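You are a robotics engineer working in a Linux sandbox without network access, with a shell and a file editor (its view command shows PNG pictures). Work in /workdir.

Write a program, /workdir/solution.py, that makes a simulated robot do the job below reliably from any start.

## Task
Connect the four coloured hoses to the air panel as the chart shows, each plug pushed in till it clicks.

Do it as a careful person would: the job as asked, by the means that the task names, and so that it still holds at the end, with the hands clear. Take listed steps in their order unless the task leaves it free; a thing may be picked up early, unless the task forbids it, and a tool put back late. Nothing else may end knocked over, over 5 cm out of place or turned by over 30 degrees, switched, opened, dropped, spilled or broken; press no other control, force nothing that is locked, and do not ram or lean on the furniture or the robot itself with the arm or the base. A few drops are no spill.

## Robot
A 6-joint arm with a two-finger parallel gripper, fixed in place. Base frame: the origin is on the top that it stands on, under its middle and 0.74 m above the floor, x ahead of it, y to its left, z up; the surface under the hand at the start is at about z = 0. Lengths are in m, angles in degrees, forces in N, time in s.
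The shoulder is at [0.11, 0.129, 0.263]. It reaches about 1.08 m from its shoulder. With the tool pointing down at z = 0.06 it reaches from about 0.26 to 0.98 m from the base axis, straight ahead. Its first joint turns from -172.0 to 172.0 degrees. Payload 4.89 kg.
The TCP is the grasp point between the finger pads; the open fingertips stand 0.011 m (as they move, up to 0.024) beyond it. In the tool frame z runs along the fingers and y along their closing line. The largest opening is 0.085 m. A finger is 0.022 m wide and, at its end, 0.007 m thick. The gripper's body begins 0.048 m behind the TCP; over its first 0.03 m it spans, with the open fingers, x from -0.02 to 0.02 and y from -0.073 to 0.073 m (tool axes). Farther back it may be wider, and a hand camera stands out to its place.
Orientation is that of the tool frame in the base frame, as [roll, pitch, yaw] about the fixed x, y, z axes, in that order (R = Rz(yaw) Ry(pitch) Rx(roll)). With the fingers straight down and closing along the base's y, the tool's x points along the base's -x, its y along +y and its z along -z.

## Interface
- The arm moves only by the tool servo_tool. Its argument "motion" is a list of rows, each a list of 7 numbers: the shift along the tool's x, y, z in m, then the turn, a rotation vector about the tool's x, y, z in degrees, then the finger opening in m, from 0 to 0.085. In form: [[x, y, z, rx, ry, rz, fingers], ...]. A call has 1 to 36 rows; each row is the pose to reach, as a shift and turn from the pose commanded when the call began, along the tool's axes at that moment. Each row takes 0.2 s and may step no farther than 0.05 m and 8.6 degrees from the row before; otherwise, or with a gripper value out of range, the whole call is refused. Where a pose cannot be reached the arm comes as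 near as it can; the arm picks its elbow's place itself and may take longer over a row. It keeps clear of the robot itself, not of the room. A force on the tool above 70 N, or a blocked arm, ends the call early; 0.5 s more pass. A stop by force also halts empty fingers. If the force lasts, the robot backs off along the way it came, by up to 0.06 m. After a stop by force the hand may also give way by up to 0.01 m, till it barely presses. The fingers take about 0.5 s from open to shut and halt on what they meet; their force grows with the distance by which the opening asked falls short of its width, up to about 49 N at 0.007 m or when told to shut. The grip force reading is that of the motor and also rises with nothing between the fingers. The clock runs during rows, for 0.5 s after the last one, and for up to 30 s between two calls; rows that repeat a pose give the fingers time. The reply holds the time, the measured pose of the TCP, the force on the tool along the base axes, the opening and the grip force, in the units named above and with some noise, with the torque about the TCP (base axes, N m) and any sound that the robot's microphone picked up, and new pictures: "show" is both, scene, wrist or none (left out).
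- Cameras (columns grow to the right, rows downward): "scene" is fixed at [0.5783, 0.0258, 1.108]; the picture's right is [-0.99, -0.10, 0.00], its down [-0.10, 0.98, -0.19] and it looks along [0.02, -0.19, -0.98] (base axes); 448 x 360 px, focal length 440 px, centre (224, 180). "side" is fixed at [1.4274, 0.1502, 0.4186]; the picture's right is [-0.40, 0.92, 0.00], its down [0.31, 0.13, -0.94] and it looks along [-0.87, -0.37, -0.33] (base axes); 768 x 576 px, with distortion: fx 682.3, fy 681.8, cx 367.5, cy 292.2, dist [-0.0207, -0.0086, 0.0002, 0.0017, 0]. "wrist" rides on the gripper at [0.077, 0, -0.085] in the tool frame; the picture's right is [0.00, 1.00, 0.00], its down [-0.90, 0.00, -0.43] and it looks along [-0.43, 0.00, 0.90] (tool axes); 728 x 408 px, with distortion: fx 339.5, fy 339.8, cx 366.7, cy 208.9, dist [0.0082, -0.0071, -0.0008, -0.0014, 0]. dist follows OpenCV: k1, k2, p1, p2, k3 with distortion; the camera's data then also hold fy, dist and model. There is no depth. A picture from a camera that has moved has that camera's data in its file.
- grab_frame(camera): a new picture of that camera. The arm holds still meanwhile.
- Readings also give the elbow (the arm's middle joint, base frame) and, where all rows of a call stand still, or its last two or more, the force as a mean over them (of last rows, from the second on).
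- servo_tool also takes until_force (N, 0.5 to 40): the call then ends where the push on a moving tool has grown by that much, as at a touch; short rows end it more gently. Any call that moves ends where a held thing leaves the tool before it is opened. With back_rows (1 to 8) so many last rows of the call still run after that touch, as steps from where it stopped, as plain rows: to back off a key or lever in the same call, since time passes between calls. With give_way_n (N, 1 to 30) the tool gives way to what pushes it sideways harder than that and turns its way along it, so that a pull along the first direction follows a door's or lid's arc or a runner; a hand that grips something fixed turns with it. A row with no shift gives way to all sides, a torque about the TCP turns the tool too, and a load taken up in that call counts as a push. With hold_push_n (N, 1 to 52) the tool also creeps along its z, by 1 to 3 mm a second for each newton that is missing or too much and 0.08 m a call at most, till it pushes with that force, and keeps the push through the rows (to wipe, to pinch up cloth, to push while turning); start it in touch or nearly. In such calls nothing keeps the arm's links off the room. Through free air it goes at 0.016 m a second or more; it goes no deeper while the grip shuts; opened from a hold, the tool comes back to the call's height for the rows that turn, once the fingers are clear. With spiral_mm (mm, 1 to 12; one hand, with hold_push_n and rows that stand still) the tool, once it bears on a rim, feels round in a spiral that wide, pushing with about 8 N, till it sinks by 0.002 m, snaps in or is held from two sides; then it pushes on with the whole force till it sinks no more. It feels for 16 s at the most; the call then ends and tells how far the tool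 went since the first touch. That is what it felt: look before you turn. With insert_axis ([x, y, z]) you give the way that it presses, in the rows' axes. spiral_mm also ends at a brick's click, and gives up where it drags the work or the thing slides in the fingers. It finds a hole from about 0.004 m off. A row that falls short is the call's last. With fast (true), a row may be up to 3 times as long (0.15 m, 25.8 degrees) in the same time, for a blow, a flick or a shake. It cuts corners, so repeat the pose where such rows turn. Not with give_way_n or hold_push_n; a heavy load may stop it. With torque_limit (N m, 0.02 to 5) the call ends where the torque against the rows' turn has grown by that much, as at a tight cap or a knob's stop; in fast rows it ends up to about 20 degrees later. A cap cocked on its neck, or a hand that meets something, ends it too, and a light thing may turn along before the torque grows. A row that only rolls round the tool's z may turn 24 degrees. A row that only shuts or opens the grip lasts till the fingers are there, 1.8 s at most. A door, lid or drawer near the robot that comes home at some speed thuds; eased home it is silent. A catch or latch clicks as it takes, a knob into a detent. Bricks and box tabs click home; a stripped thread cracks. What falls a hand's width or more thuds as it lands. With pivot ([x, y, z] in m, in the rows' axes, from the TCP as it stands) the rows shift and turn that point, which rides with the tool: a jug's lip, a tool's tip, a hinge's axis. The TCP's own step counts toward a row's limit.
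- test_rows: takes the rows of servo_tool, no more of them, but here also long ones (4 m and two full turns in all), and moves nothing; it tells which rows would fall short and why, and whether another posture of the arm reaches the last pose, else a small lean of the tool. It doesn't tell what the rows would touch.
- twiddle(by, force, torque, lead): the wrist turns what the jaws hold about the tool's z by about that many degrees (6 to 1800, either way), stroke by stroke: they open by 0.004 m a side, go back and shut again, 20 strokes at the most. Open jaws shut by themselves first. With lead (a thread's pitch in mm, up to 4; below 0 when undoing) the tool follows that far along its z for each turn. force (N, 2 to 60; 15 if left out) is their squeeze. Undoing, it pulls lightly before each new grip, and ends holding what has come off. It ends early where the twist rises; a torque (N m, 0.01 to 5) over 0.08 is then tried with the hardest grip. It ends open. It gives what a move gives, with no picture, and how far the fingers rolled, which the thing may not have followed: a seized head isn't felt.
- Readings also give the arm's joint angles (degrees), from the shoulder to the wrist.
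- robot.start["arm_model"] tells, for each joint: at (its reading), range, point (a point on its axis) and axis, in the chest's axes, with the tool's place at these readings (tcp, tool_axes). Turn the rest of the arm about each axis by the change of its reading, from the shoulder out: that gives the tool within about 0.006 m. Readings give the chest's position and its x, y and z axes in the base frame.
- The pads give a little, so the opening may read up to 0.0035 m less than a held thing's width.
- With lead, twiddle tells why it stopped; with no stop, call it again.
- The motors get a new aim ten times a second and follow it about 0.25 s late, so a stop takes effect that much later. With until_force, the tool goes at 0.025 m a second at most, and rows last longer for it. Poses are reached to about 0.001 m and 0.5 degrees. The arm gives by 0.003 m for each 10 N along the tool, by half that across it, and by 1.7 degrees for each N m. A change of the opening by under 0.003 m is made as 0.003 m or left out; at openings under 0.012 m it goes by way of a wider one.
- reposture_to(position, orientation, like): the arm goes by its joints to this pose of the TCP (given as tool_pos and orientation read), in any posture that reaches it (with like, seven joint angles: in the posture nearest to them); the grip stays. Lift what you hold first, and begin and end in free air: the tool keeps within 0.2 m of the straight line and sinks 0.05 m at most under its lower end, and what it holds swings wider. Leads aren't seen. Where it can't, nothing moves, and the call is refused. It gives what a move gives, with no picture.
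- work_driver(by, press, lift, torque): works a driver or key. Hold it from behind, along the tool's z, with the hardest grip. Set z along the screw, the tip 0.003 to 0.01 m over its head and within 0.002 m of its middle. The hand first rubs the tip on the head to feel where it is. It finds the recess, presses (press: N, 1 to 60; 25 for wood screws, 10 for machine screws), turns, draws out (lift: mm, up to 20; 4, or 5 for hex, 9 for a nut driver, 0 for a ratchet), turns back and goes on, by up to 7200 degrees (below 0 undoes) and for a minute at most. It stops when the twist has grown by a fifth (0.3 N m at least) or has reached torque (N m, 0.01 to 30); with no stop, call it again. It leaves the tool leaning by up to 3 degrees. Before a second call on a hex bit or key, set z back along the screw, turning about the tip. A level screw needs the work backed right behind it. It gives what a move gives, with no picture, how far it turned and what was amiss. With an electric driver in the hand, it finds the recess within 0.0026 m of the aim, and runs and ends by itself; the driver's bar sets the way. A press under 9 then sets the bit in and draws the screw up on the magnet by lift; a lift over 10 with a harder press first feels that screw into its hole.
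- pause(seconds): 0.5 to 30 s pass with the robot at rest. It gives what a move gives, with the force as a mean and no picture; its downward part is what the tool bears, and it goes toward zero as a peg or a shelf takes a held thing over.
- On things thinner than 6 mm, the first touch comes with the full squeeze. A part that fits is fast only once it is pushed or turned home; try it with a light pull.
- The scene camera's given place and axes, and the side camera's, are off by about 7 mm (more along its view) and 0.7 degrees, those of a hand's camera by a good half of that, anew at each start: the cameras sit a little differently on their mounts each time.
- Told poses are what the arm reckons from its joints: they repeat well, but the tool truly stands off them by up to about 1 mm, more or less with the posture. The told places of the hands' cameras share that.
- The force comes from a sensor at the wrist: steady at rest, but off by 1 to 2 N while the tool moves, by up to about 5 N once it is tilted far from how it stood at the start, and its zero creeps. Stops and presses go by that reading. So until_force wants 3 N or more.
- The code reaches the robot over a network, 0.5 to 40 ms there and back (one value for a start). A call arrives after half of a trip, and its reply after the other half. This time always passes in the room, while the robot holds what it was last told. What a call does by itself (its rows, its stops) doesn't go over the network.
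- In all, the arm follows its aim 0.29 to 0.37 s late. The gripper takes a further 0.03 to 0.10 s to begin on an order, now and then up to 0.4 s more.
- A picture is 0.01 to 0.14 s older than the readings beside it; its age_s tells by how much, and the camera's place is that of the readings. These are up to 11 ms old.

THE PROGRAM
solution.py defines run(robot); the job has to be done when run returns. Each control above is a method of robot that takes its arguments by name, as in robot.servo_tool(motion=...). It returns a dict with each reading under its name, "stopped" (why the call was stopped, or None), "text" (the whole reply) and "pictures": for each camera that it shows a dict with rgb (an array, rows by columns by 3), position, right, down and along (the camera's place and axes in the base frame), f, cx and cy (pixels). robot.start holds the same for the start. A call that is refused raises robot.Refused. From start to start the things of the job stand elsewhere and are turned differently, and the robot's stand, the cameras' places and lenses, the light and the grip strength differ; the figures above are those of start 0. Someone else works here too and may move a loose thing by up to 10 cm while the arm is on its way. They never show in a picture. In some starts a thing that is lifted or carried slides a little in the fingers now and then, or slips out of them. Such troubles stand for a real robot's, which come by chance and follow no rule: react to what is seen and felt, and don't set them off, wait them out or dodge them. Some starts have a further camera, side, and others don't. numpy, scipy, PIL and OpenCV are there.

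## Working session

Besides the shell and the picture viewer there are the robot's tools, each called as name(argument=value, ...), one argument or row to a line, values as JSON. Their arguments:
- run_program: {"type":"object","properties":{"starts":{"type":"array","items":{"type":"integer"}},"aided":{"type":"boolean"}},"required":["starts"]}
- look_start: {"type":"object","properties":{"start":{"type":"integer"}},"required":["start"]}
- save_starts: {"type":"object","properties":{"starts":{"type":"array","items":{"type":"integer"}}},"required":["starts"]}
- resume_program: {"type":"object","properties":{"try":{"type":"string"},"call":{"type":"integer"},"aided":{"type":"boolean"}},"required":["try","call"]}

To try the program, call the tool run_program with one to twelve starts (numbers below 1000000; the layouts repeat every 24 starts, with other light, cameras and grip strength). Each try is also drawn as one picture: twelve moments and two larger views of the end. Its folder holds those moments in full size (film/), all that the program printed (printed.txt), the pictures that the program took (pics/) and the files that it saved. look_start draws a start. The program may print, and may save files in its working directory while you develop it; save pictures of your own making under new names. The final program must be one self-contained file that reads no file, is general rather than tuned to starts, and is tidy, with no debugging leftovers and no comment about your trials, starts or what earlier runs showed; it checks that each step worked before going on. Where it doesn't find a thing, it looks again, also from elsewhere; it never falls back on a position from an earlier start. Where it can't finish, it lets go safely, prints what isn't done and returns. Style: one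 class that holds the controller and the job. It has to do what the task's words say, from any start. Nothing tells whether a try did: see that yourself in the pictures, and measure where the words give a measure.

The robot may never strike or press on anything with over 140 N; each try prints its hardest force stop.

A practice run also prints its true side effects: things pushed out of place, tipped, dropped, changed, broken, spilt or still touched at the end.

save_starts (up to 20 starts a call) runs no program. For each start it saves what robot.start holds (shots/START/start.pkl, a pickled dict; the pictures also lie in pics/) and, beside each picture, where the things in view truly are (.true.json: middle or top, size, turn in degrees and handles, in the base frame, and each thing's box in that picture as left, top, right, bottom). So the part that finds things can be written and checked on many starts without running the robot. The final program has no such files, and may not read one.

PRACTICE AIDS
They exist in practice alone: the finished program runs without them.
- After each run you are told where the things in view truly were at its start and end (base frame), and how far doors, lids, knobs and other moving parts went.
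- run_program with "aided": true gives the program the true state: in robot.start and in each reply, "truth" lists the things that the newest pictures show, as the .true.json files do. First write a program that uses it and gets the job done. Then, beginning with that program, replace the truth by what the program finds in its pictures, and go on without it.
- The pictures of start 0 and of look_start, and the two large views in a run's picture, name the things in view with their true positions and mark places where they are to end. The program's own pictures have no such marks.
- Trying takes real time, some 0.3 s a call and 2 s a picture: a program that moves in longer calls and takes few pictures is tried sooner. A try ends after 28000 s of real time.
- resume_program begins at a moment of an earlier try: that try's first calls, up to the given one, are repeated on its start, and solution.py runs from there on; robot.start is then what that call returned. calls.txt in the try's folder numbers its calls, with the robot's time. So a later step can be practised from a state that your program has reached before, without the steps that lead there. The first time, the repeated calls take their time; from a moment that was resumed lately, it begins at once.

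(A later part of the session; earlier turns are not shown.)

```bash
cd /workdir; cat src/c_job.py
```

```text
class HoseJob:
    """Drives the arm and does the job."""

    def __init__(self, robot):
        self.robot = robot
        self.reading = robot.start
        self.opening = WIDE
        self.origin, self.yaw = np.zeros(3), 0.0
        self.mount = np.zeros(6)
        self.aim_place, self.aim_axes = self.measured()
        self.chart = {}
        self.seated = set()
        self.setbacks = []

    # ---- Frames and readings

    def measured(self):
        """The TCP's place and the tool's axes in the base frame."""
        turn = Rotation.from_euler("xyz", self.reading["orientation"], degrees=True)
        return np.array(self.reading["tool_pos"]), turn.as_matrix()

    def to_base(self, point):
        return self.origin + about_z(self.yaw) @ point

    def to_panel(self, point):
        return about_z(-self.yaw) @ (point - self.origin)

    def tcp(self):
        return self.to_panel(self.measured()[0])

    def force(self):
        return about_z(-self.yaw) @ self.reading["contact_force"]

    def radius(self, place):
        """The distance of a place from the arm's first axis."""
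        return np.hypot(*(self.to_base([*place[:2], 0])[:2] - BASE_AXIS))

    def middle_heading(self, place):
        """The heading at which the wrist is in the middle of its range at a place."""
        return wrist_heading(self.to_base([*place[:2], 0])[:2]) - self.yaw

    def unwound(self, place, heading):
        """The heading, counted so that differences tell which way the wrist has to turn."""
        return self.middle_heading(place) + wrap(heading - self.middle_heading(place))

    def within_range(self, place, heading):
        """The nearest that the wrist can come to an unwound heading."""
        middle = self.middle_heading(place)
        return np.clip(heading, middle - WRIST_LIMIT, middle + WRIST_LIMIT)

    def aim(self):
        """The pose last commanded."""
        heading, tilt, _ = Rotation.from_matrix(self.aim_axes).as_euler("ZYX", degrees=True)
        place = self.to_panel(self.aim_place)
        return np.array([*place, self.unwound(place, heading - self.yaw), tilt])

    def picture(self, camera="wrist"):
        return self.robot.grab_frame(camera=camera)["pictures"][camera]

    def look(self):
        return make_view(self.picture(), self.origin, self.yaw, self.mount)

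    # ---- Motion

    def row_to(self, pose):
        """The servo row that leads from the commanded pose to this one."""
        turn = self.aim_axes.T @ tool_axes(pose[3] + self.yaw, pose[4])
        return [*map(float, self.aim_axes.T @ (self.to_base(pose[:3]) - self.aim_place)),
                *map(float, Rotation.from_matrix(turn).as_rotvec(degrees=True)), self.opening]

    def path(self, stops, step):
        """Poses through the stops, a row apart, that keep the wrist within its range."""
        poses = [self.aim()]
        for stop in stops:
            end = np.array([*stop, 0.0][:5])
            end[3] = self.within_range(end, self.unwound(end, end[3]))
            change = end - poses[-1]
            count = max(np.linalg.norm(change[:3]) / step, np.hypot(*change[3:]) / 7.5, 1)
            poses += list(np.linspace(poses[-1], end, int(np.ceil(count)) + 1)[1:])
        return poses[1:]

    def can_reach(self, *stops):
        poses = self.path(stops, 0.05)[::-4][::-1]
        return "would fall short" not in self.robot.test_rows(motion=[self.row_to(p) for p in poses])

    def move(self, *stops, step=0.04, settle=0, **options):
        """Goes through the stops; False if a force or an obstacle ended the move early."""
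        poses = self.path(stops, step)
        poses += poses[-1:] * settle
        while poses:
            turned = np.cumsum(np.abs(wrap(np.diff([self.aim()[3]] + [p[3] for p in poses]))))
            count = min(36, np.searchsorted(turned, 170.0))
            batch, poses = poses[:count], poses[count:]
            self.reading = self.robot.servo_tool(motion=[self.row_to(p) for p in batch], **options)
            place, axes = self.measured()
            self.aim_place = self.to_base(batch[-1][:3])
            self.aim_axes = tool_axes(batch[-1][3] + self.yaw, batch[-1][4])
            if self.reading["stopped"]:
                self.aim_place, self.aim_axes = place, axes
                return False
            if np.linalg.norm(self.force()) < 3:
                error = Rotation.from_matrix(self.aim_axes.T @ axes).as_rotvec()
                self.aim_place = self.aim_place + 0.3 * (place - self.aim_place)
                self.aim_axes = self.aim_axes @ Rotation.from_rotvec(0.3 * error).as_matrix()
        return True

    def set_fingers(self, opening):
        self.opening = opening
        self.move(self.aim(), settle=3)

    def rise(self, z):
        here = self.aim()
        if here[2] < z:
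            self.move((*here[:2], z, here[3]))

    def keep_off_base(self, place, distance=0.36):
        """The place, pushed away from the arm's own base if it is nearer than the distance."""
        base = self.to_panel(np.array([*BASE_AXIS, 0]))[:2]
        away = np.asarray(place[:2]) - base
        return base + away * max(1.0, distance / np.hypot(*away))

    def look_from(self, u, v, z, heading=OUTWARD, tilt=0.0):
        self.move((*self.keep_off_base((u, v)), z, heading, tilt), settle=1)
        return self.look()

    # ---- The panel and its chart

    def shift_frame(self, offset, turn):
        self.origin = self.to_base([*offset, 0.0])
        self.yaw += turn

    def find_panel(self):
        """Guesses where the panel is, from wherever it shows, and makes sure by its collars."""
        picture = self.picture("scene")
        self.rise(HIGH)
        for lookout in (0, -40, 40, -80, 80, None):
            for place, yaw in guess_panel(make_view(picture)):
                self.origin, self.yaw = np.array([*place, 0.0]), yaw
                if self.can_reach((*self.keep_off_base((0, 0.08)), 0.40, OUTWARD, 15)):
                    match = match_collars(self.look_from(0, 0.08, 0.40, tilt=15))
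                    if match:
                        self.shift_frame(*match)
                        return True
            if lookout is not None:
                self.origin, self.yaw = np.zeros(3), 0.0
                self.move((*0.55 * unit(lookout), 0.55, 180 + lookout, -10), settle=1)
                picture = self.picture()
        return False

    def study_chart(self):
        for u, v, z, tilt in ((0, 0.02, 0.37, 30), (-0.1, 0.04, 0.33, 35), (0.1, 0.04, 0.33, 35)):
            self.chart = read_chart(self.look_from(u, v, z, tilt=tilt)) or {}
            if self.chart:
                return True
        return False

    def measure_panel(self):
        """Fits the panel's pose and the hand camera's mount to the holes seen from all sides."""
        seen = []
        for pose in ((0, 0.05, 0.17, OUTWARD, 20), (0.15, 0.03, 0.10, OUTWARD + 30, 25),
                     (0.06, 0.02, 0.10, OUTWARD - 40, 20), (0, 0.03, 0.09, OUTWARD, 0),
                     (-0.06, 0.02, 0.10, OUTWARD + 40, 20), (-0.15, 0.03, 0.10, OUTWARD - 30, 25)):
            self.move(pose, settle=2)
            picture = self.picture()
            view = make_view(picture, self.origin, self.yaw, self.mount)
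            blue = colour_maps(view.rgb)["blue"]
            for u in PORTS.values():
                hole = find_hole(view, blue, u, 0.016)
                if hole is not None:
                    seen.append((picture, u, project(view, hole)))
            if len(seen) >= 4:
                misfit = self.fit_panel(seen)
        return len(seen) >= 12 and misfit < 1.0

    def fit_panel(self, seen):
        def residuals(x):
            views = {id(picture): make_view(picture, x[:3], x[3], x[4:]) for picture, _, _ in seen}
            pixels = [project(views[id(picture)], (u, 0, PORT_Z)) - pixel for picture, u, pixel in seen]
            expected = np.r_[x[2] / 0.001, x[4:7] / (0.003, 0.003, 0.006), x[7:] / 0.006]
            return np.r_[np.ravel(pixels) / 0.7, expected]

        fit = optimize.least_squares(residuals, np.r_[self.origin, self.yaw, self.mount],
                                     loss="soft_l1", x_scale=[1e-3] * 3 + [0.2] + [2e-3] * 6)
        self.origin, self.yaw, self.mount = fit.x[:3], fit.x[3], fit.x[4:]
        return 0.7 * np.median(np.abs(fit.fun))

    # ---- Choosing a plug

    def open_ports(self, colour):
        return [port for port in self.chart[colour] if port not in self.seated]

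    def anchor(self, colour):
        """Where a hose leaves the panel, if one of its ends is plugged in."""
        ports = [port for port in self.chart[colour] if port in self.seated]
        return np.array([PORTS[ports[0]], 0.035]) if ports else None

    def survey(self, shift):
        """Maps the bench; the plugs that sit in their ports are left out."""
        self.rise(0.17)
        self.opening = ROOMY
        spots = [(-0.25, 0.05), (0, 0.22), (0.25, 0.05)]
        if self.aim()[0] > 0:
            spots.reverse()
        bench = map_bench([self.look_from(u + shift, v + abs(shift), HIGH, tilt=-10) for u, v in spots])
        for colour, hose in bench.items():
            seats = [(PORTS[port], SEATED_NECK) for port in self.chart[colour] if port in self.seated]
            hose.plugs = [plug for plug in hose.plugs
                          if all(np.hypot(*(plug.neck[:2] - seat)) > 0.03 for seat in seats)]
        return bench

    def obstacles(self, bench, colour, place):
        """All that the fingers have to miss when they take hold of a hose at a place."""
        found = [PANEL_POINTS]
        found += [plug_points((PORTS[port], SEATED_NECK, PORT_Z), OUTWARD) for port in self.seated]
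        for other, hose in bench.items():
            own = 0.035 if other == colour else 0.0
            points = hose.points[np.hypot(*(hose.points - place[:2]).T) >= own]
            found.append(np.c_[points, np.full(len(points), 0.006)])
            found += [plug_points(plug.neck, plug.heading) for plug in hose.plugs
                      if other != colour or np.hypot(*(plug.neck - place)[:2]) > 0.02]
        return np.vstack(found)

    def plan_grip(self, bench, colour, place, heading):
        """How to set the fingers round a place, and the room that they have there."""
        heading = self.within_range(place, self.unwound(place, heading))
        obstacles = self.obstacles(bench, colour, place)
        opening = ROOMY if clearance(place, heading, ROOMY, obstacles) > 0.004 else NARROW
        return SimpleNamespace(colour=colour, place=place, heading=heading, opening=opening,
                               room=clearance(place, heading, opening, obstacles))

    def plug_grip(self, bench, colour, plug):
        place = plug.neck - GRIP_TO_NECK * np.r_[unit(plug.heading), 0]
        return self.plan_grip(bench, colour, place, plug.heading)

    def setbacks_at(self, grip):
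        return sum(colour == grip.colour and np.hypot(*(place - grip.place)[:2]) < 0.025
                   for colour, place in self.setbacks)

    def first_in_reach(self, grips):
        for grip in grips:
            if 0.26 < self.radius(grip.place) < 0.93 and self.can_reach(
                    *((*grip.place[:2], z, grip.heading) for z in (0.17, FINGERTIP))):
                return grip
        return None

    def choose_plug(self, bench):
        """A begun hose comes first, then those that the loops of others would come to cover."""
        def cost(grip):
            hose = bench[grip.colour]
            return (-1.0 * (self.anchor(grip.colour) is not None) + 2.0 * self.setbacks_at(grip)
                    + max(plug.neck[1] for plug in hose.plugs) + np.median(hose.points[:, 1])
                    - 20 * min(grip.room, 0.006) + 0.1 * abs(self.radius(grip.place) - 0.55))

        grips = [self.plug_grip(bench, colour, plug) for colour, hose in bench.items()
                 for plug in hose.plugs if self.open_ports(colour)]
        grips = [grip for grip in grips if grip.room > 0.001 and self.setbacks_at(grip) < 2]
        return self.first_in_reach(sorted(grips, key=cost))

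    # ---- Taking hold and letting go

    def holds_plug(self):
        return self.opening == SHUT and 0.0125 < self.reading["width"] < 0.0178

    def hover(self, grip):
        self.opening = grip.opening
        self.move(*((*grip.place[:2], z, grip.heading) for z in (0.17, 0.07)), settle=2)
        return self.look()

    def pinch(self, grip):
        """Feels for the bench and shuts the fingers just over it; gives the bench's height."""
        spot = grip.place[:2]
        self.move((*spot, 0.045, grip.heading), (*spot, FINGERTIP + 0.016, grip.heading), step=0.015)
        self.move((*spot, FINGERTIP - 0.006, grip.heading), step=0.002, until_force=4)
        floor = self.tcp()[2] - FINGERTIP
        if floor > 0.003:
            return None
        self.move((*spot, floor + FINGERTIP + 0.0017, grip.heading))
        self.set_fingers(SHUT)
        return floor

    def take_plug(self, bench, grip):
        """Picks a plug up by its metal body; gives how far its axis lies under the TCP, or None."""
        neck = grip.place + GRIP_TO_NECK * np.r_[unit(grip.heading), 0]
        plug = close_boot(self.hover(grip), grip.colour, neck, grip.heading, 0.015)
        if plug is None:
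            return None
        exact = self.plug_grip(bench, grip.colour, plug)
        exact.heading = self.within_range(exact.place, grip.heading + wrap(plug.heading - grip.heading))
        if clearance(exact.place, exact.heading, grip.opening, PANEL_POINTS) < 0:
            return None
        floor = self.pinch(exact)
        return self.tcp()[2] - floor - PLUG_Z if self.holds_plug() else None

    def let_go(self):
        """Lays down what the fingers hold, clear of the panel, and lifts the hand off."""
        here = self.aim()
        if self.opening == SHUT and self.reading["width"] > 0.003 and here[2] > FINGERTIP + 0.008:
            spot = (here[0], max(here[1], 0.12))
            heading = self.within_range(spot, here[3])
            self.move((*spot, here[2], heading), (*spot, 0.05, heading), step=0.02)
            self.move((*spot, FINGERTIP + 0.002, heading), step=0.003, until_force=4)
        if self.opening == SHUT:
            self.set_fingers(NARROW)
        self.rise(0.17)

    # ---- Carrying

    def plan_landing(self, bench, colour):
        """Which port to begin with, and the bearing from it on which the other plug is to land."""
        others = np.vstack([hose.points for other, hose in bench.items() if other != colour] + [(9, 9)])
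        plans = []
        for first, second in (self.chart[colour], self.chart[colour][::-1]):
            side = np.sign(PORTS[second] - PORTS[first])
            for heading in OUTWARD + np.arange(-50, 51, 5.0):
                spot = (PORTS[first], 0) + HOSE_REACH * unit(heading)
                back = self.unwound(spot, heading + 180)
                turn = self.unwound((PORTS[second], 0.04), OUTWARD) - back
                cost = (10 * (turn * side > 0) + abs(heading - OUTWARD + 10 * side) / 100
                        + max(abs(back - self.middle_heading(spot)) - 135, 0) / 20
                        + 30 * max(abs(self.radius(spot) - 0.6) - 0.22, 0)
                        + 30 * max(0.07 - np.hypot(*(others - spot).T).min(), 0))
                plans.append((cost, first, heading))
        return min(plans)[1:]

    def lift_clear(self):
        """Draws a loose hose away from the panel and up, till it hangs from the hand."""
        here = self.aim()
        out = (here[0], here[1] + np.clip(0.16 - here[1], 0, 0.08))
        top = here[:2] + 0.08 * unit(here[3])
        top = self.keep_off_base((np.clip(top[0], -0.3, 0.3), np.clip(top[1], 0.2, 0.3)))
        return self.move((*here[:2], here[2] + 0.01, here[3]), (*out, 0.06, self.within_range(out, here[3])),
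                         (*top, HIGH, self.within_range(top, here[3])), step=0.01, until_force=8)

    def lay_out(self, port, heading):
        """Sets the hanging plug down far out and pays the hose out from there to the port."""
        end = np.array([PORTS[port], 0.045])
        spot = (PORTS[port], 0) + HOSE_REACH * unit(heading)
        stops = [(*(spot + share * (end - spot)), z, OUTWARD if share > 0.9 else heading)
                 for share, z in ((0, HIGH), (0.15, 0.34), (0.62, 0.22), (0.93, 0.115), (1, 0.08))]
        return self.move(stops[0], step=0.025, settle=5) and self.move(*stops[1:], step=0.02)

    def bend_round(self, anchor, port):
        """Swings the free end of a plugged-in hose round to its port, keeping the hose slack."""
        here = self.aim()
        end = np.array([PORTS[port], 0.05])
        length = np.hypot(*(here[:2] - anchor))
        begin = (max(length - 0.025, 0.05), OUTWARD + wrap(bearing(here[:2] - anchor) - OUTWARD), here[3])
        finish = (np.hypot(*(end - anchor)), bearing(end - anchor), self.unwound(end, OUTWARD))
        stops = [(*here[:2], here[2] + 0.01, here[3])]
        for share, (radius, angle, heading) in enumerate(np.linspace(begin, finish, 13)):
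            u, v = anchor + radius * unit(angle)
            place = (u, max(v, 0.05))
            stops.append((*place, 0.06 if share == 0 else 0.09, self.within_range(place, heading)))
        return self.move(*stops, step=0.01, until_force=10)

    # ---- Plugging in

    def plug_in(self, colour, port, drop):
        """Pushes the held plug into a port, feeling round for the hole if it misses."""
        u, z = PORTS[port], PORT_Z + drop
        if not self.move((u, 0.042, z, OUTWARD), step=0.01, settle=2) or not self.holds_plug():
            return False
        view = self.look()
        plug = close_boot(view, colour, self.tcp() + (0, GRIP_TO_NECK, -drop), OUTWARD, 0.012, 24)
        if plug is None:
            return False
        touch = self.tcp()[1] - plug.neck[1] + NECK_TO_TIP
        for side, up in SEARCH:
            outcome = self.push((u + side, z + up), touch)
            if outcome != "missed":
                return outcome == "in"
        return False

    def push(self, line, touch):
        """One push along a line (u, z); at v = touch the plug's tip is level with the port's face."""
        def pose(depth):
            return line[0], touch - depth, line[1], OUTWARD

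        self.move(pose(-0.004), step=0.005, settle=2)
        rest = self.force()[1]
        for aim in np.arange(0.005, 0.031, 0.002):
            self.move(pose(aim), step=0.002)
            depth, force = touch - self.tcp()[1], self.force()[1] - rest
            if not self.holds_plug():
                return "lost"
            if force > 11 and depth < 0.004:
                self.move((self.aim()[0], touch + 0.004, self.aim()[2], OUTWARD), step=0.005)
                return "missed"
            if self.clicked() or force > 45 or depth > 0.019:
                break
        return "in"

    def clicked(self):
        return any(sound in str(self.reading.get("heard", "")) for sound in ("snap", "click"))

    def release(self):
        """Eases the push off and takes the fingers away from a plug in its port."""
        self.move((*self.tcp(), OUTWARD))
        self.set_fingers(NARROW)
        self.rise(0.11)

    def neck_out(self, view, colour, port):
        """How far a plug stands out of its seat, or None if there is none of this colour."""
        seat = np.array([PORTS[port], SEATED_NECK, PORT_Z])
        plug = close_boot(view, colour, seat + (0, 0.005, 0), OUTWARD, 0.012, 18)
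        return None if plug is None or abs(plug.neck[0] - seat[0]) > 0.005 else plug.neck[1] - seat[1]

    def connect(self, bench, grip):
        """Takes a plug to its port and pushes it home."""
        colour = grip.colour
        drop = self.take_plug(bench, grip)
        if drop is None:
            return False
        if self.anchor(colour) is None:
            port, heading = self.plan_landing(bench, colour)
            carried = self.lift_clear() and self.lay_out(port, heading)
        else:
            port, = self.open_ports(colour)
            carried = self.bend_round(self.anchor(colour), port)
        if not (carried and self.plug_in(colour, port, drop)):
            return False
        clicked = self.clicked()
        self.release()
        out = self.neck_out(self.look(), colour, port)
        if clicked or out is not None:
            self.seated.add(port)
        return port in self.seated

    # ---- The job

    def work(self):
        if not (self.find_panel() and self.study_chart() and self.measure_panel()):
            return
        idle = 0
        for _ in range(14):
            if len(self.seated) == len(PORTS):
                return
            bench = self.survey((0, 0.06, -0.06)[idle % 3])
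            grip = self.choose_plug(bench)
            idle = 0 if grip else idle + 1
            if idle >= 2:
                return
            if grip and not self.connect(bench, grip):
                self.setbacks.append((grip.colour, grip.place))
                self.let_go()

    def run(self):
        self.work()
        self.let_go()
        self.look_from(0, 0.12, 0.3)
```

```bash
cd /workdir; cat src/dev2.py src/exp.py src/exp_head.py pushes.py mm.py; sed -n 1,60p geo.py; nproc; free -g
```

```text
import pickle as _pk, time as _tm, functools as _ft, traceback as _tb
def _short(x):
    if isinstance(x, SimpleNamespace):
        return '{' + ' '.join(f'{k}={_short(v)}' for k, v in vars(x).items()) + '}' if not hasattr(x, 'rgb') else 'view'
    if isinstance(x, dict): return 'dict'
    if isinstance(x, np.ndarray): return str(np.round(x * 1000, 1).tolist()) if x.size < 6 else 'arr'
    if isinstance(x, (float, np.floating)): return '%.1f' % (x * 1000 if abs(x) < 0.6 else x)
    if isinstance(x, (tuple, list)): return '(' + ','.join(map(_short, x)) + ')'
    return str(x)
class _Robot:
    def __init__(s, r): s.r = r; s.start = r.start; s.Refused = r.Refused; s.n = 0
    def __getattr__(s, k):
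        def f(**a):
            o = getattr(s.r, k)(**a); s.n += 1
            if o.get('heard') or (o.get('stopped') and a.get('until_force') != 4) or 'would fall short' in o:
                _L.append(f"   #{s.n} {k} heard={o.get('heard')} stopped={o.get('stopped')} F={o.get('contact_force')} w={o.get('width')} {str(o.get('would fall short',''))[:150]}")
            return o
        return f
_L = []
def run(robot):
    rb = _Robot(robot); j = HoseJob(rb); pics = []; t0 = _tm.time(); state = {'push': False}
    def trace(obj, name, store):
        f = getattr(obj, name, None) if not isinstance(obj, dict) else obj.get(name)
        if f is None: return
        def g(*a, **k):
            n0 = rb.n
            if name in ('push', 'press_home'): state['push'] = True
            r = f(*a, **k); state['push'] = False
            _L.append(f"t={j.reading['t']:.0f} #{n0}-{rb.n} {name}({' '.join(_short(x) for x in a if not isinstance(x, dict))}) -> {_short(r)} w={j.reading['width']} tcp={_short(j.tcp())}")
            if name == 'survey':
                for c, h in r.items():
                    if j.open_ports(c): _L.append(f"     {c}: " + ' '.join(f"{_short(p.neck[:2])}@{p.heading:.0f}/{p.score:.2f}/room {_short(j.plug_grip(r, c, p).room)}" for p in h.plugs))
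            return r
        store(name, g)
    for name in 'find_panel study_chart measure_panel survey choose_plug pinch take_plug let_go plan_landing lift_clear lay_out bend_round plug_in push neck_out connect press_home free_hose choose_stretch check_seats rake inspect_seat'.split():
        trace(j, name, lambda n, g: setattr(j, n, g))
    trace(globals(), 'close_boot', globals().__setitem__)
    mv = j.move
    def move(*a, **k):
        r = mv(*a, **k)
        if state['push']: _L.append(f"      aim {_short(j.aim()[:3])} tcp {_short(j.tcp())} F {np.round(j.force(), 1)} g={j.reading['grasp_force']}")
        return r
    j.move = move
    pc = j.picture
    def picture(camera='wrist'):
        p = pc(camera); pics.append((rb.n, j.reading['tool_pos'], j.reading['orientation'], {k: v for k, v in p.items() if k != 'rgb'})); return p
    j.picture = picture
    try:
        j.run()
    except Exception:
        _L.append(_tb.format_exc()); print(_tb.format_exc()[-600:])
    _L.append(f"origin {_short(j.origin)} yaw {j.yaw:.2f} mount {np.round(j.mount * 1000, 1)}")
    txt = '\n'.join(_L); open('trace.txt', 'w').write(txt + '\n')
    _pk.dump((pics, j.origin, j.yaw, j.mount), open('log.pkl', 'wb'))
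    print('seated', sorted(j.seated), 'setbacks', len(j.setbacks), 'missed', txt.count('-> missed'), 'real', round(_tm.time() - t0))
def run(robot):
    j = setup(robot); j.opening = NARROW; out = open('trace.txt', 'w')
    def say(t): print(t, np.round(j.aim()*[1000,1000,1000,1,1],1), np.round(j.tcp()*1000,1), np.round(j.force(),1), j.reading['moment'], j.reading['orientation'][1:], j.reading['width'], j.reading.get('heard'), file=out); out.flush()
    for port, probe in (('C', True), ('3', False)):
        u = PORTS[port]
        j.move((u, 0.02, 0.11, 90), settle=2)
        o = j.neck_out(j.look(), 'red', port); print(o, file=out)
        lever = SEATED_NECK + o + 0.012 + 0.004
        def pose(tilt, depth=0): return np.r_[np.array([u, -0.004 - depth, PORT_Z]) + tool_axes(90, tilt) @ (lever, 0, -0.019), 90, tilt]
        j.move(pose(3) + (0, 0, 0.03, 0, 0), pose(3), step=0.01); j.set_fingers(SHUT); say('shut')
        if probe:
            for t in (4.5, 3, 1.5, 0, -1.5, -3, -4.5, -2):
                j.move(pose(t), settle=2); say('tilt')
        j.move(pose(0), settle=2); say('level')
        fix = np.zeros(5)
        for d in np.arange(0.003, 0.024, 0.002):
            j.move(pose(0, d) + fix, step=0.002); say('push')
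            if j.clicked() or j.force()[1] > 55: break
            h, t, _ = Rotation.from_matrix(j.measured()[1]).as_euler('ZYX', degrees=True)
            fix += (pose(0, d) - np.r_[j.tcp(), h - j.yaw, t]) * (0.8, 0, 0.8, 0.8, 0.8)
        j.release(); print(j.neck_out(j.look(), 'red', port), file=out)


def setup(robot):
    j = HoseJob(robot)
    j.origin, j.yaw, j.mount = ORIGIN, YAW, MOUNT
    return j
import re,sys
for d in sys.argv[1:]:
    rec=[]
    for l in open(d+'/trace.txt'):
        m=re.match(r'\s+aim \[(.*?)\] tcp \[(.*?)\] F \[(.*?)\]',l)
        if m: rec.append(([float(x) for x in m[2].split(',')],[float(x) for x in m[3].split()]))
        m=re.search(r' (push|press_home)\((.*)\) -> (\w+)',l)
        if m:
            try: t=float(m[2].split()[-1])
            except: t=rec[0][0][1] if rec else 0
            print(d[-9:],m[1],m[2],m[3],' '.join('%.1f:%.0f/%.0f'%(t-p[1],f[1],f[2]) for p,f in rec[1:])); rec=[]
import sys,glob,cv2
from geo import mont
d=sys.argv[1]; nc=int(sys.argv[2]); ids=sys.argv[3:]
fs=[f for i in ids for f in sorted(glob.glob(f'{d}/pics/{i}*.png'))]
ims=[]
for f in fs:
    im=cv2.imread(f); cv2.putText(im,f.split('/')[-1][:3],(5,22),0,0.7,(255,0,255),2); ims.append(im)
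mont(ims,nc,'v/a.png')
import numpy as np, cv2, json, pickle, glob
from scipy.spatial.transform import Rotation as Rot
class Cam:
    def __init__(s,p):
        s.p=np.array(p['position'],float); R=np.array([p['right'],p['down'],p['along']],float).T
        u,_,vt=np.linalg.svd(R); s.R=u@vt
        s.K=np.array([[p['f'],0,p['cx']],[0,p.get('fy',p['f']),p['cy']],[0,0,1.]]); s.d=np.array(p.get('dist',[0]*5),float); s.rgb=p.get('rgb')
    def proj(s,P):
        P=np.asarray(P,float); Q=(P.reshape(-1,3)-s.p)@s.R
        x=Q[:,0]/Q[:,2];y=Q[:,1]/Q[:,2];r=x*x+y*y;k1,k2,p1,p2,k3=s.d
        g=1+r*(k1+r*(k2+r*k3)); u=x*g+2*p1*x*y+p2*(r+2*x*x); v=y*g+p1*(r+2*y*y)+2*p2*x*y
        return np.stack([u*s.K[0,0]+s.K[0,2],v*s.K[1,1]+s.K[1,2]],-1).reshape(P.shape[:-1]+(2,))
    def ray(s,uv):
        uv=np.asarray(uv,float); n=cv2.undistortPoints(uv.reshape(-1,1,2),s.K,s.d).reshape(-1,2)
        return (np.c_[n,np.ones(len(n))]@s.R.T).reshape(uv.shape[:-1]+(3,))
    def onz(s,uv,z):
        r=s.ray(uv); return s.p+r*((z-s.p[2])/r[...,2:3])
def load(png):
    p=json.load(open(png[:-4]+'.json')); p['rgb']=cv2.imread(png)[:,:,::-1].copy(); return p
def tri(obs):
    A=np.zeros((3,3));b=np.zeros(3)
    for c,uv in obs:
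        r=c.ray(uv);r/=np.linalg.norm(r);M=np.eye(3)-np.outer(r,r);A+=M;b+=M@c.p
    return np.linalg.solve(A,b)
def mont(ims,nc,out):
    h=max(i.shape[0] for i in ims);w=max(i.shape[1] for i in ims)
    g=[np.pad(i,((0,h-i.shape[0]),(0,w-i.shape[1]),(0,0))) for i in ims]
    while len(g)%nc: g.append(g[0]*0)
    cv2.imwrite(out,np.vstack([np.hstack(g[i:i+nc]) for i in range(0,len(g),nc)]))
2
               total        used        free      shared  buff/cache   available
Mem:               3           0           3           0           0           3
Swap:              0           0           0
```

View /workdir/v/layouts.png

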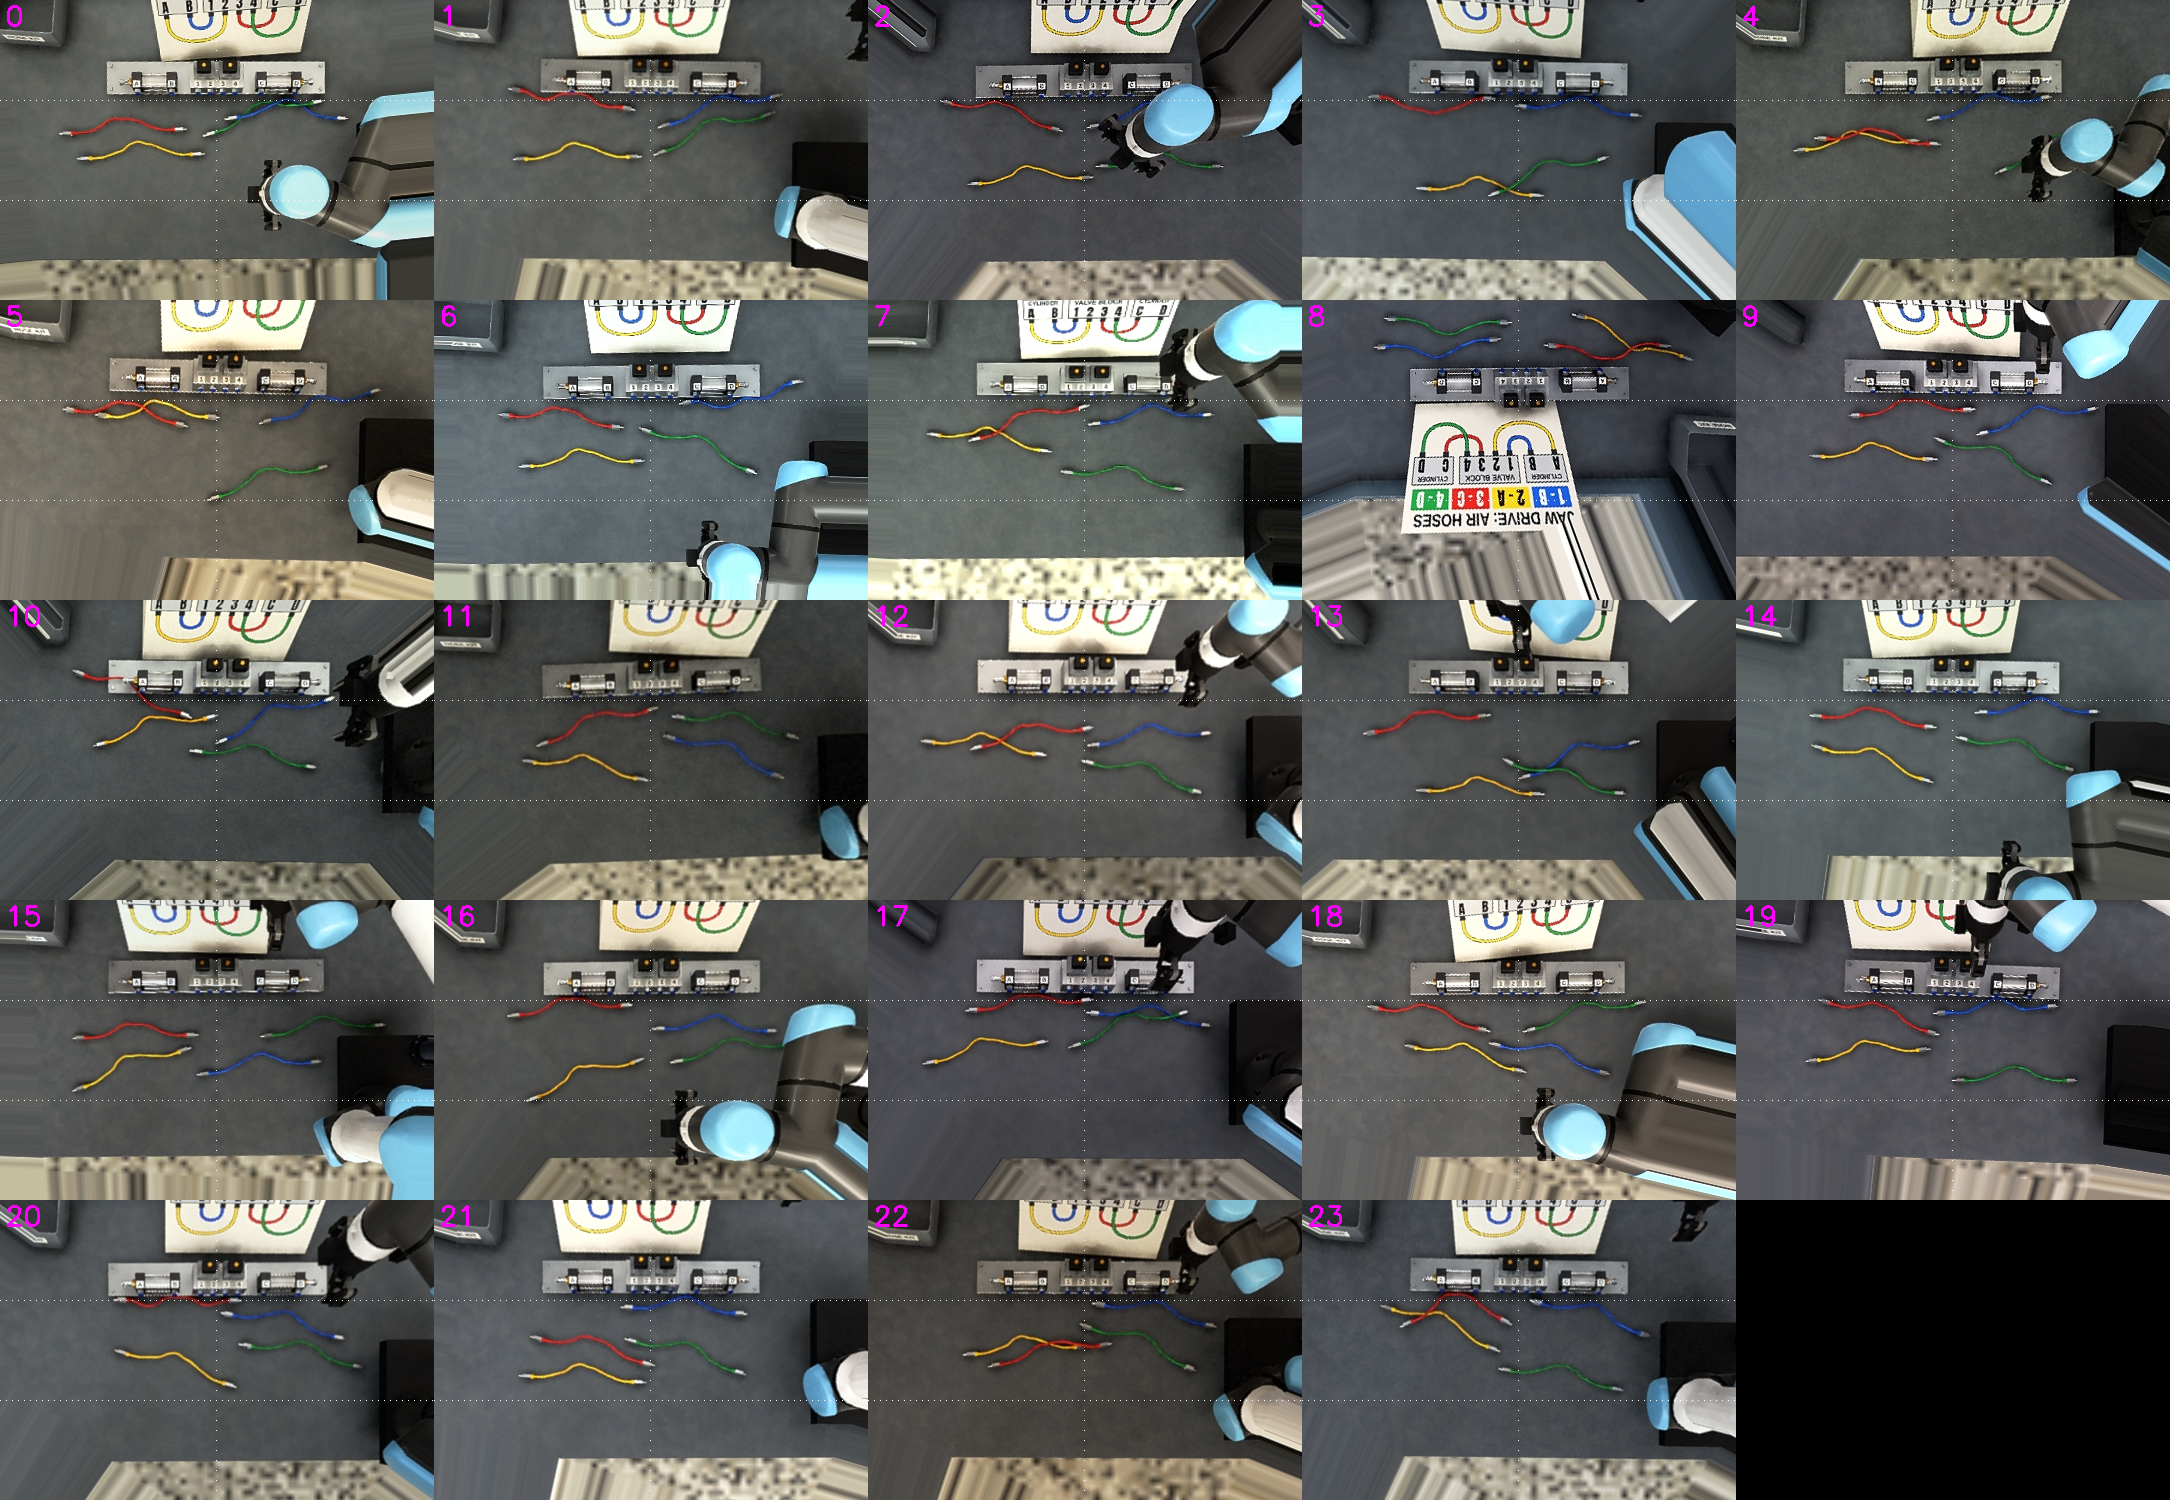

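```bash
cd /workdir; ls runs/009_start0 runs/009_start15; cat runs/012_start15/printed.txt; python3 pushes.py runs/009_start0 runs/009_start15
```

```text
runs/009_start0:
calls.txt
film
film.png
log.pkl
pics
printed.txt
solution.py
trace.txt

runs/009_start15:
calls.txt
film
film.png
log.pkl
pics
printed.txt
solution.py
trace.txt
09_start0 push (-230.0,59.0) 28.4 in 3.3:6/0 4.5:8/-0 5.2:10/-0 7.8:10/-0 8.0:15/3 8.2:20/4 9.7:22/4 9.9:29/5 10.5:32/6 11.6:34/5 14.9:28/1
09_start0 push (-54.0,59.4) 28.5 in 3.5:5/0 4.3:9/-0 6.6:6/-1 7.1:10/0 8.0:14/2 8.7:18/2 9.9:20/2 12.3:19/2
09_start0 push (-130.0,59.1) 28.1 in 3.5:5/0 4.5:8/-2 6.4:6/-2 7.6:10/-1 8.5:15/2 9.3:19/2 10.8:20/4 12.7:18/4
09_start0 push (-18.0,58.9) 27.7 in 3.5:6/-1 4.4:8/-0 7.0:7/-2 7.5:11/-1 8.3:15/2 8.9:20/3 9.5:22/4 12.6:20/3
09_start0 push (18.0,58.5) 27.7 in 3.2:6/1 4.3:9/1 6.5:7/1 7.3:11/2 8.3:14/3 8.9:19/4 11.5:16/4 13.2:18/4
09_start0 push (230.0,58.8) 28.0 in 3.1:6/0 4.0:8/-1 6.1:8/-1 6.8:11/0 7.3:15/1 8.0:19/1 8.7:22/3 11.6:18/1
9_start15 push (-230.0,58.8) 27.7 in 3.1:7/1 3.7:11/2 6.2:8/2 6.5:13/3 7.5:17/4 8.0:21/6 9.3:23/6 12.2:22/5
9_start15 push (-54.0,58.7) 28.1 in 3.3:6/1 4.2:8/1 6.5:8/2 7.4:11/3 8.3:15/4 9.2:19/4 12.0:16/3
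9_start15 push (-130.0,58.9) 27.7 missed 3.1:6/1 3.3:12/4 -3.6:0/-1
9_start15 push (-130.0,61.7) 27.7 in 2.1:7/-2 3.6:9/-2 4.1:12/-1 7.2:11/-1 7.7:16/0 7.9:20/1 8.5:25/3 9.7:27/3 10.1:34/5 10.9:34/4 12.9:35/1 15.1:34/1 17.3:33/0
9_start15 push (-18.0,59.3) 28.5 in 3.2:7/0 4.3:12/2 5.4:12/-0 7.2:12/0 7.7:17/4 8.0:20/2 9.1:25/6 9.2:29/5 10.1:33/6 11.6:34/5 13.1:34/3 15.6:34/2 17.8:32/-0
9_start15 push (54.0,58.5) 28.1 missed 3.2:8/1 3.9:12/2 -3.7:0/-0
9_start15 push (54.0,61.3) 28.1 in 1.8:9/-2 3.3:11/-3 4.8:14/-3 6.9:13/-4 7.5:16/-4 8.4:21/-1 8.8:25/-0 8.9:29/1 12.6:23/-1
9_start15 push (130.0,58.7) 27.7 in 2.9:8/1 3.4:11/1 4.4:15/4 7.1:13/3 7.2:17/4 7.8:21/5 8.0:25/6 9.4:29/6 9.7:32/6 11.3:34/5 12.8:35/4 15.1:34/4 17.5:34/2
9_start15 push (18.0,58.4) 28.5 in 2.8:5/-0 3.5:10/3 5.0:12/3 7.2:11/2 7.3:15/3 8.2:20/4 9.4:24/4 9.5:28/5 10.1:32/6 11.1:34/4 12.7:35/4 15.1:35/3 17.6:33/2
9_start15 push (230.0,58.6) 27.7 in 2.9:6/0 3.9:9/2 6.1:7/-0 6.6:10/2 7.5:14/3 8.0:17/4 8.8:22/5 11.6:19/4
```

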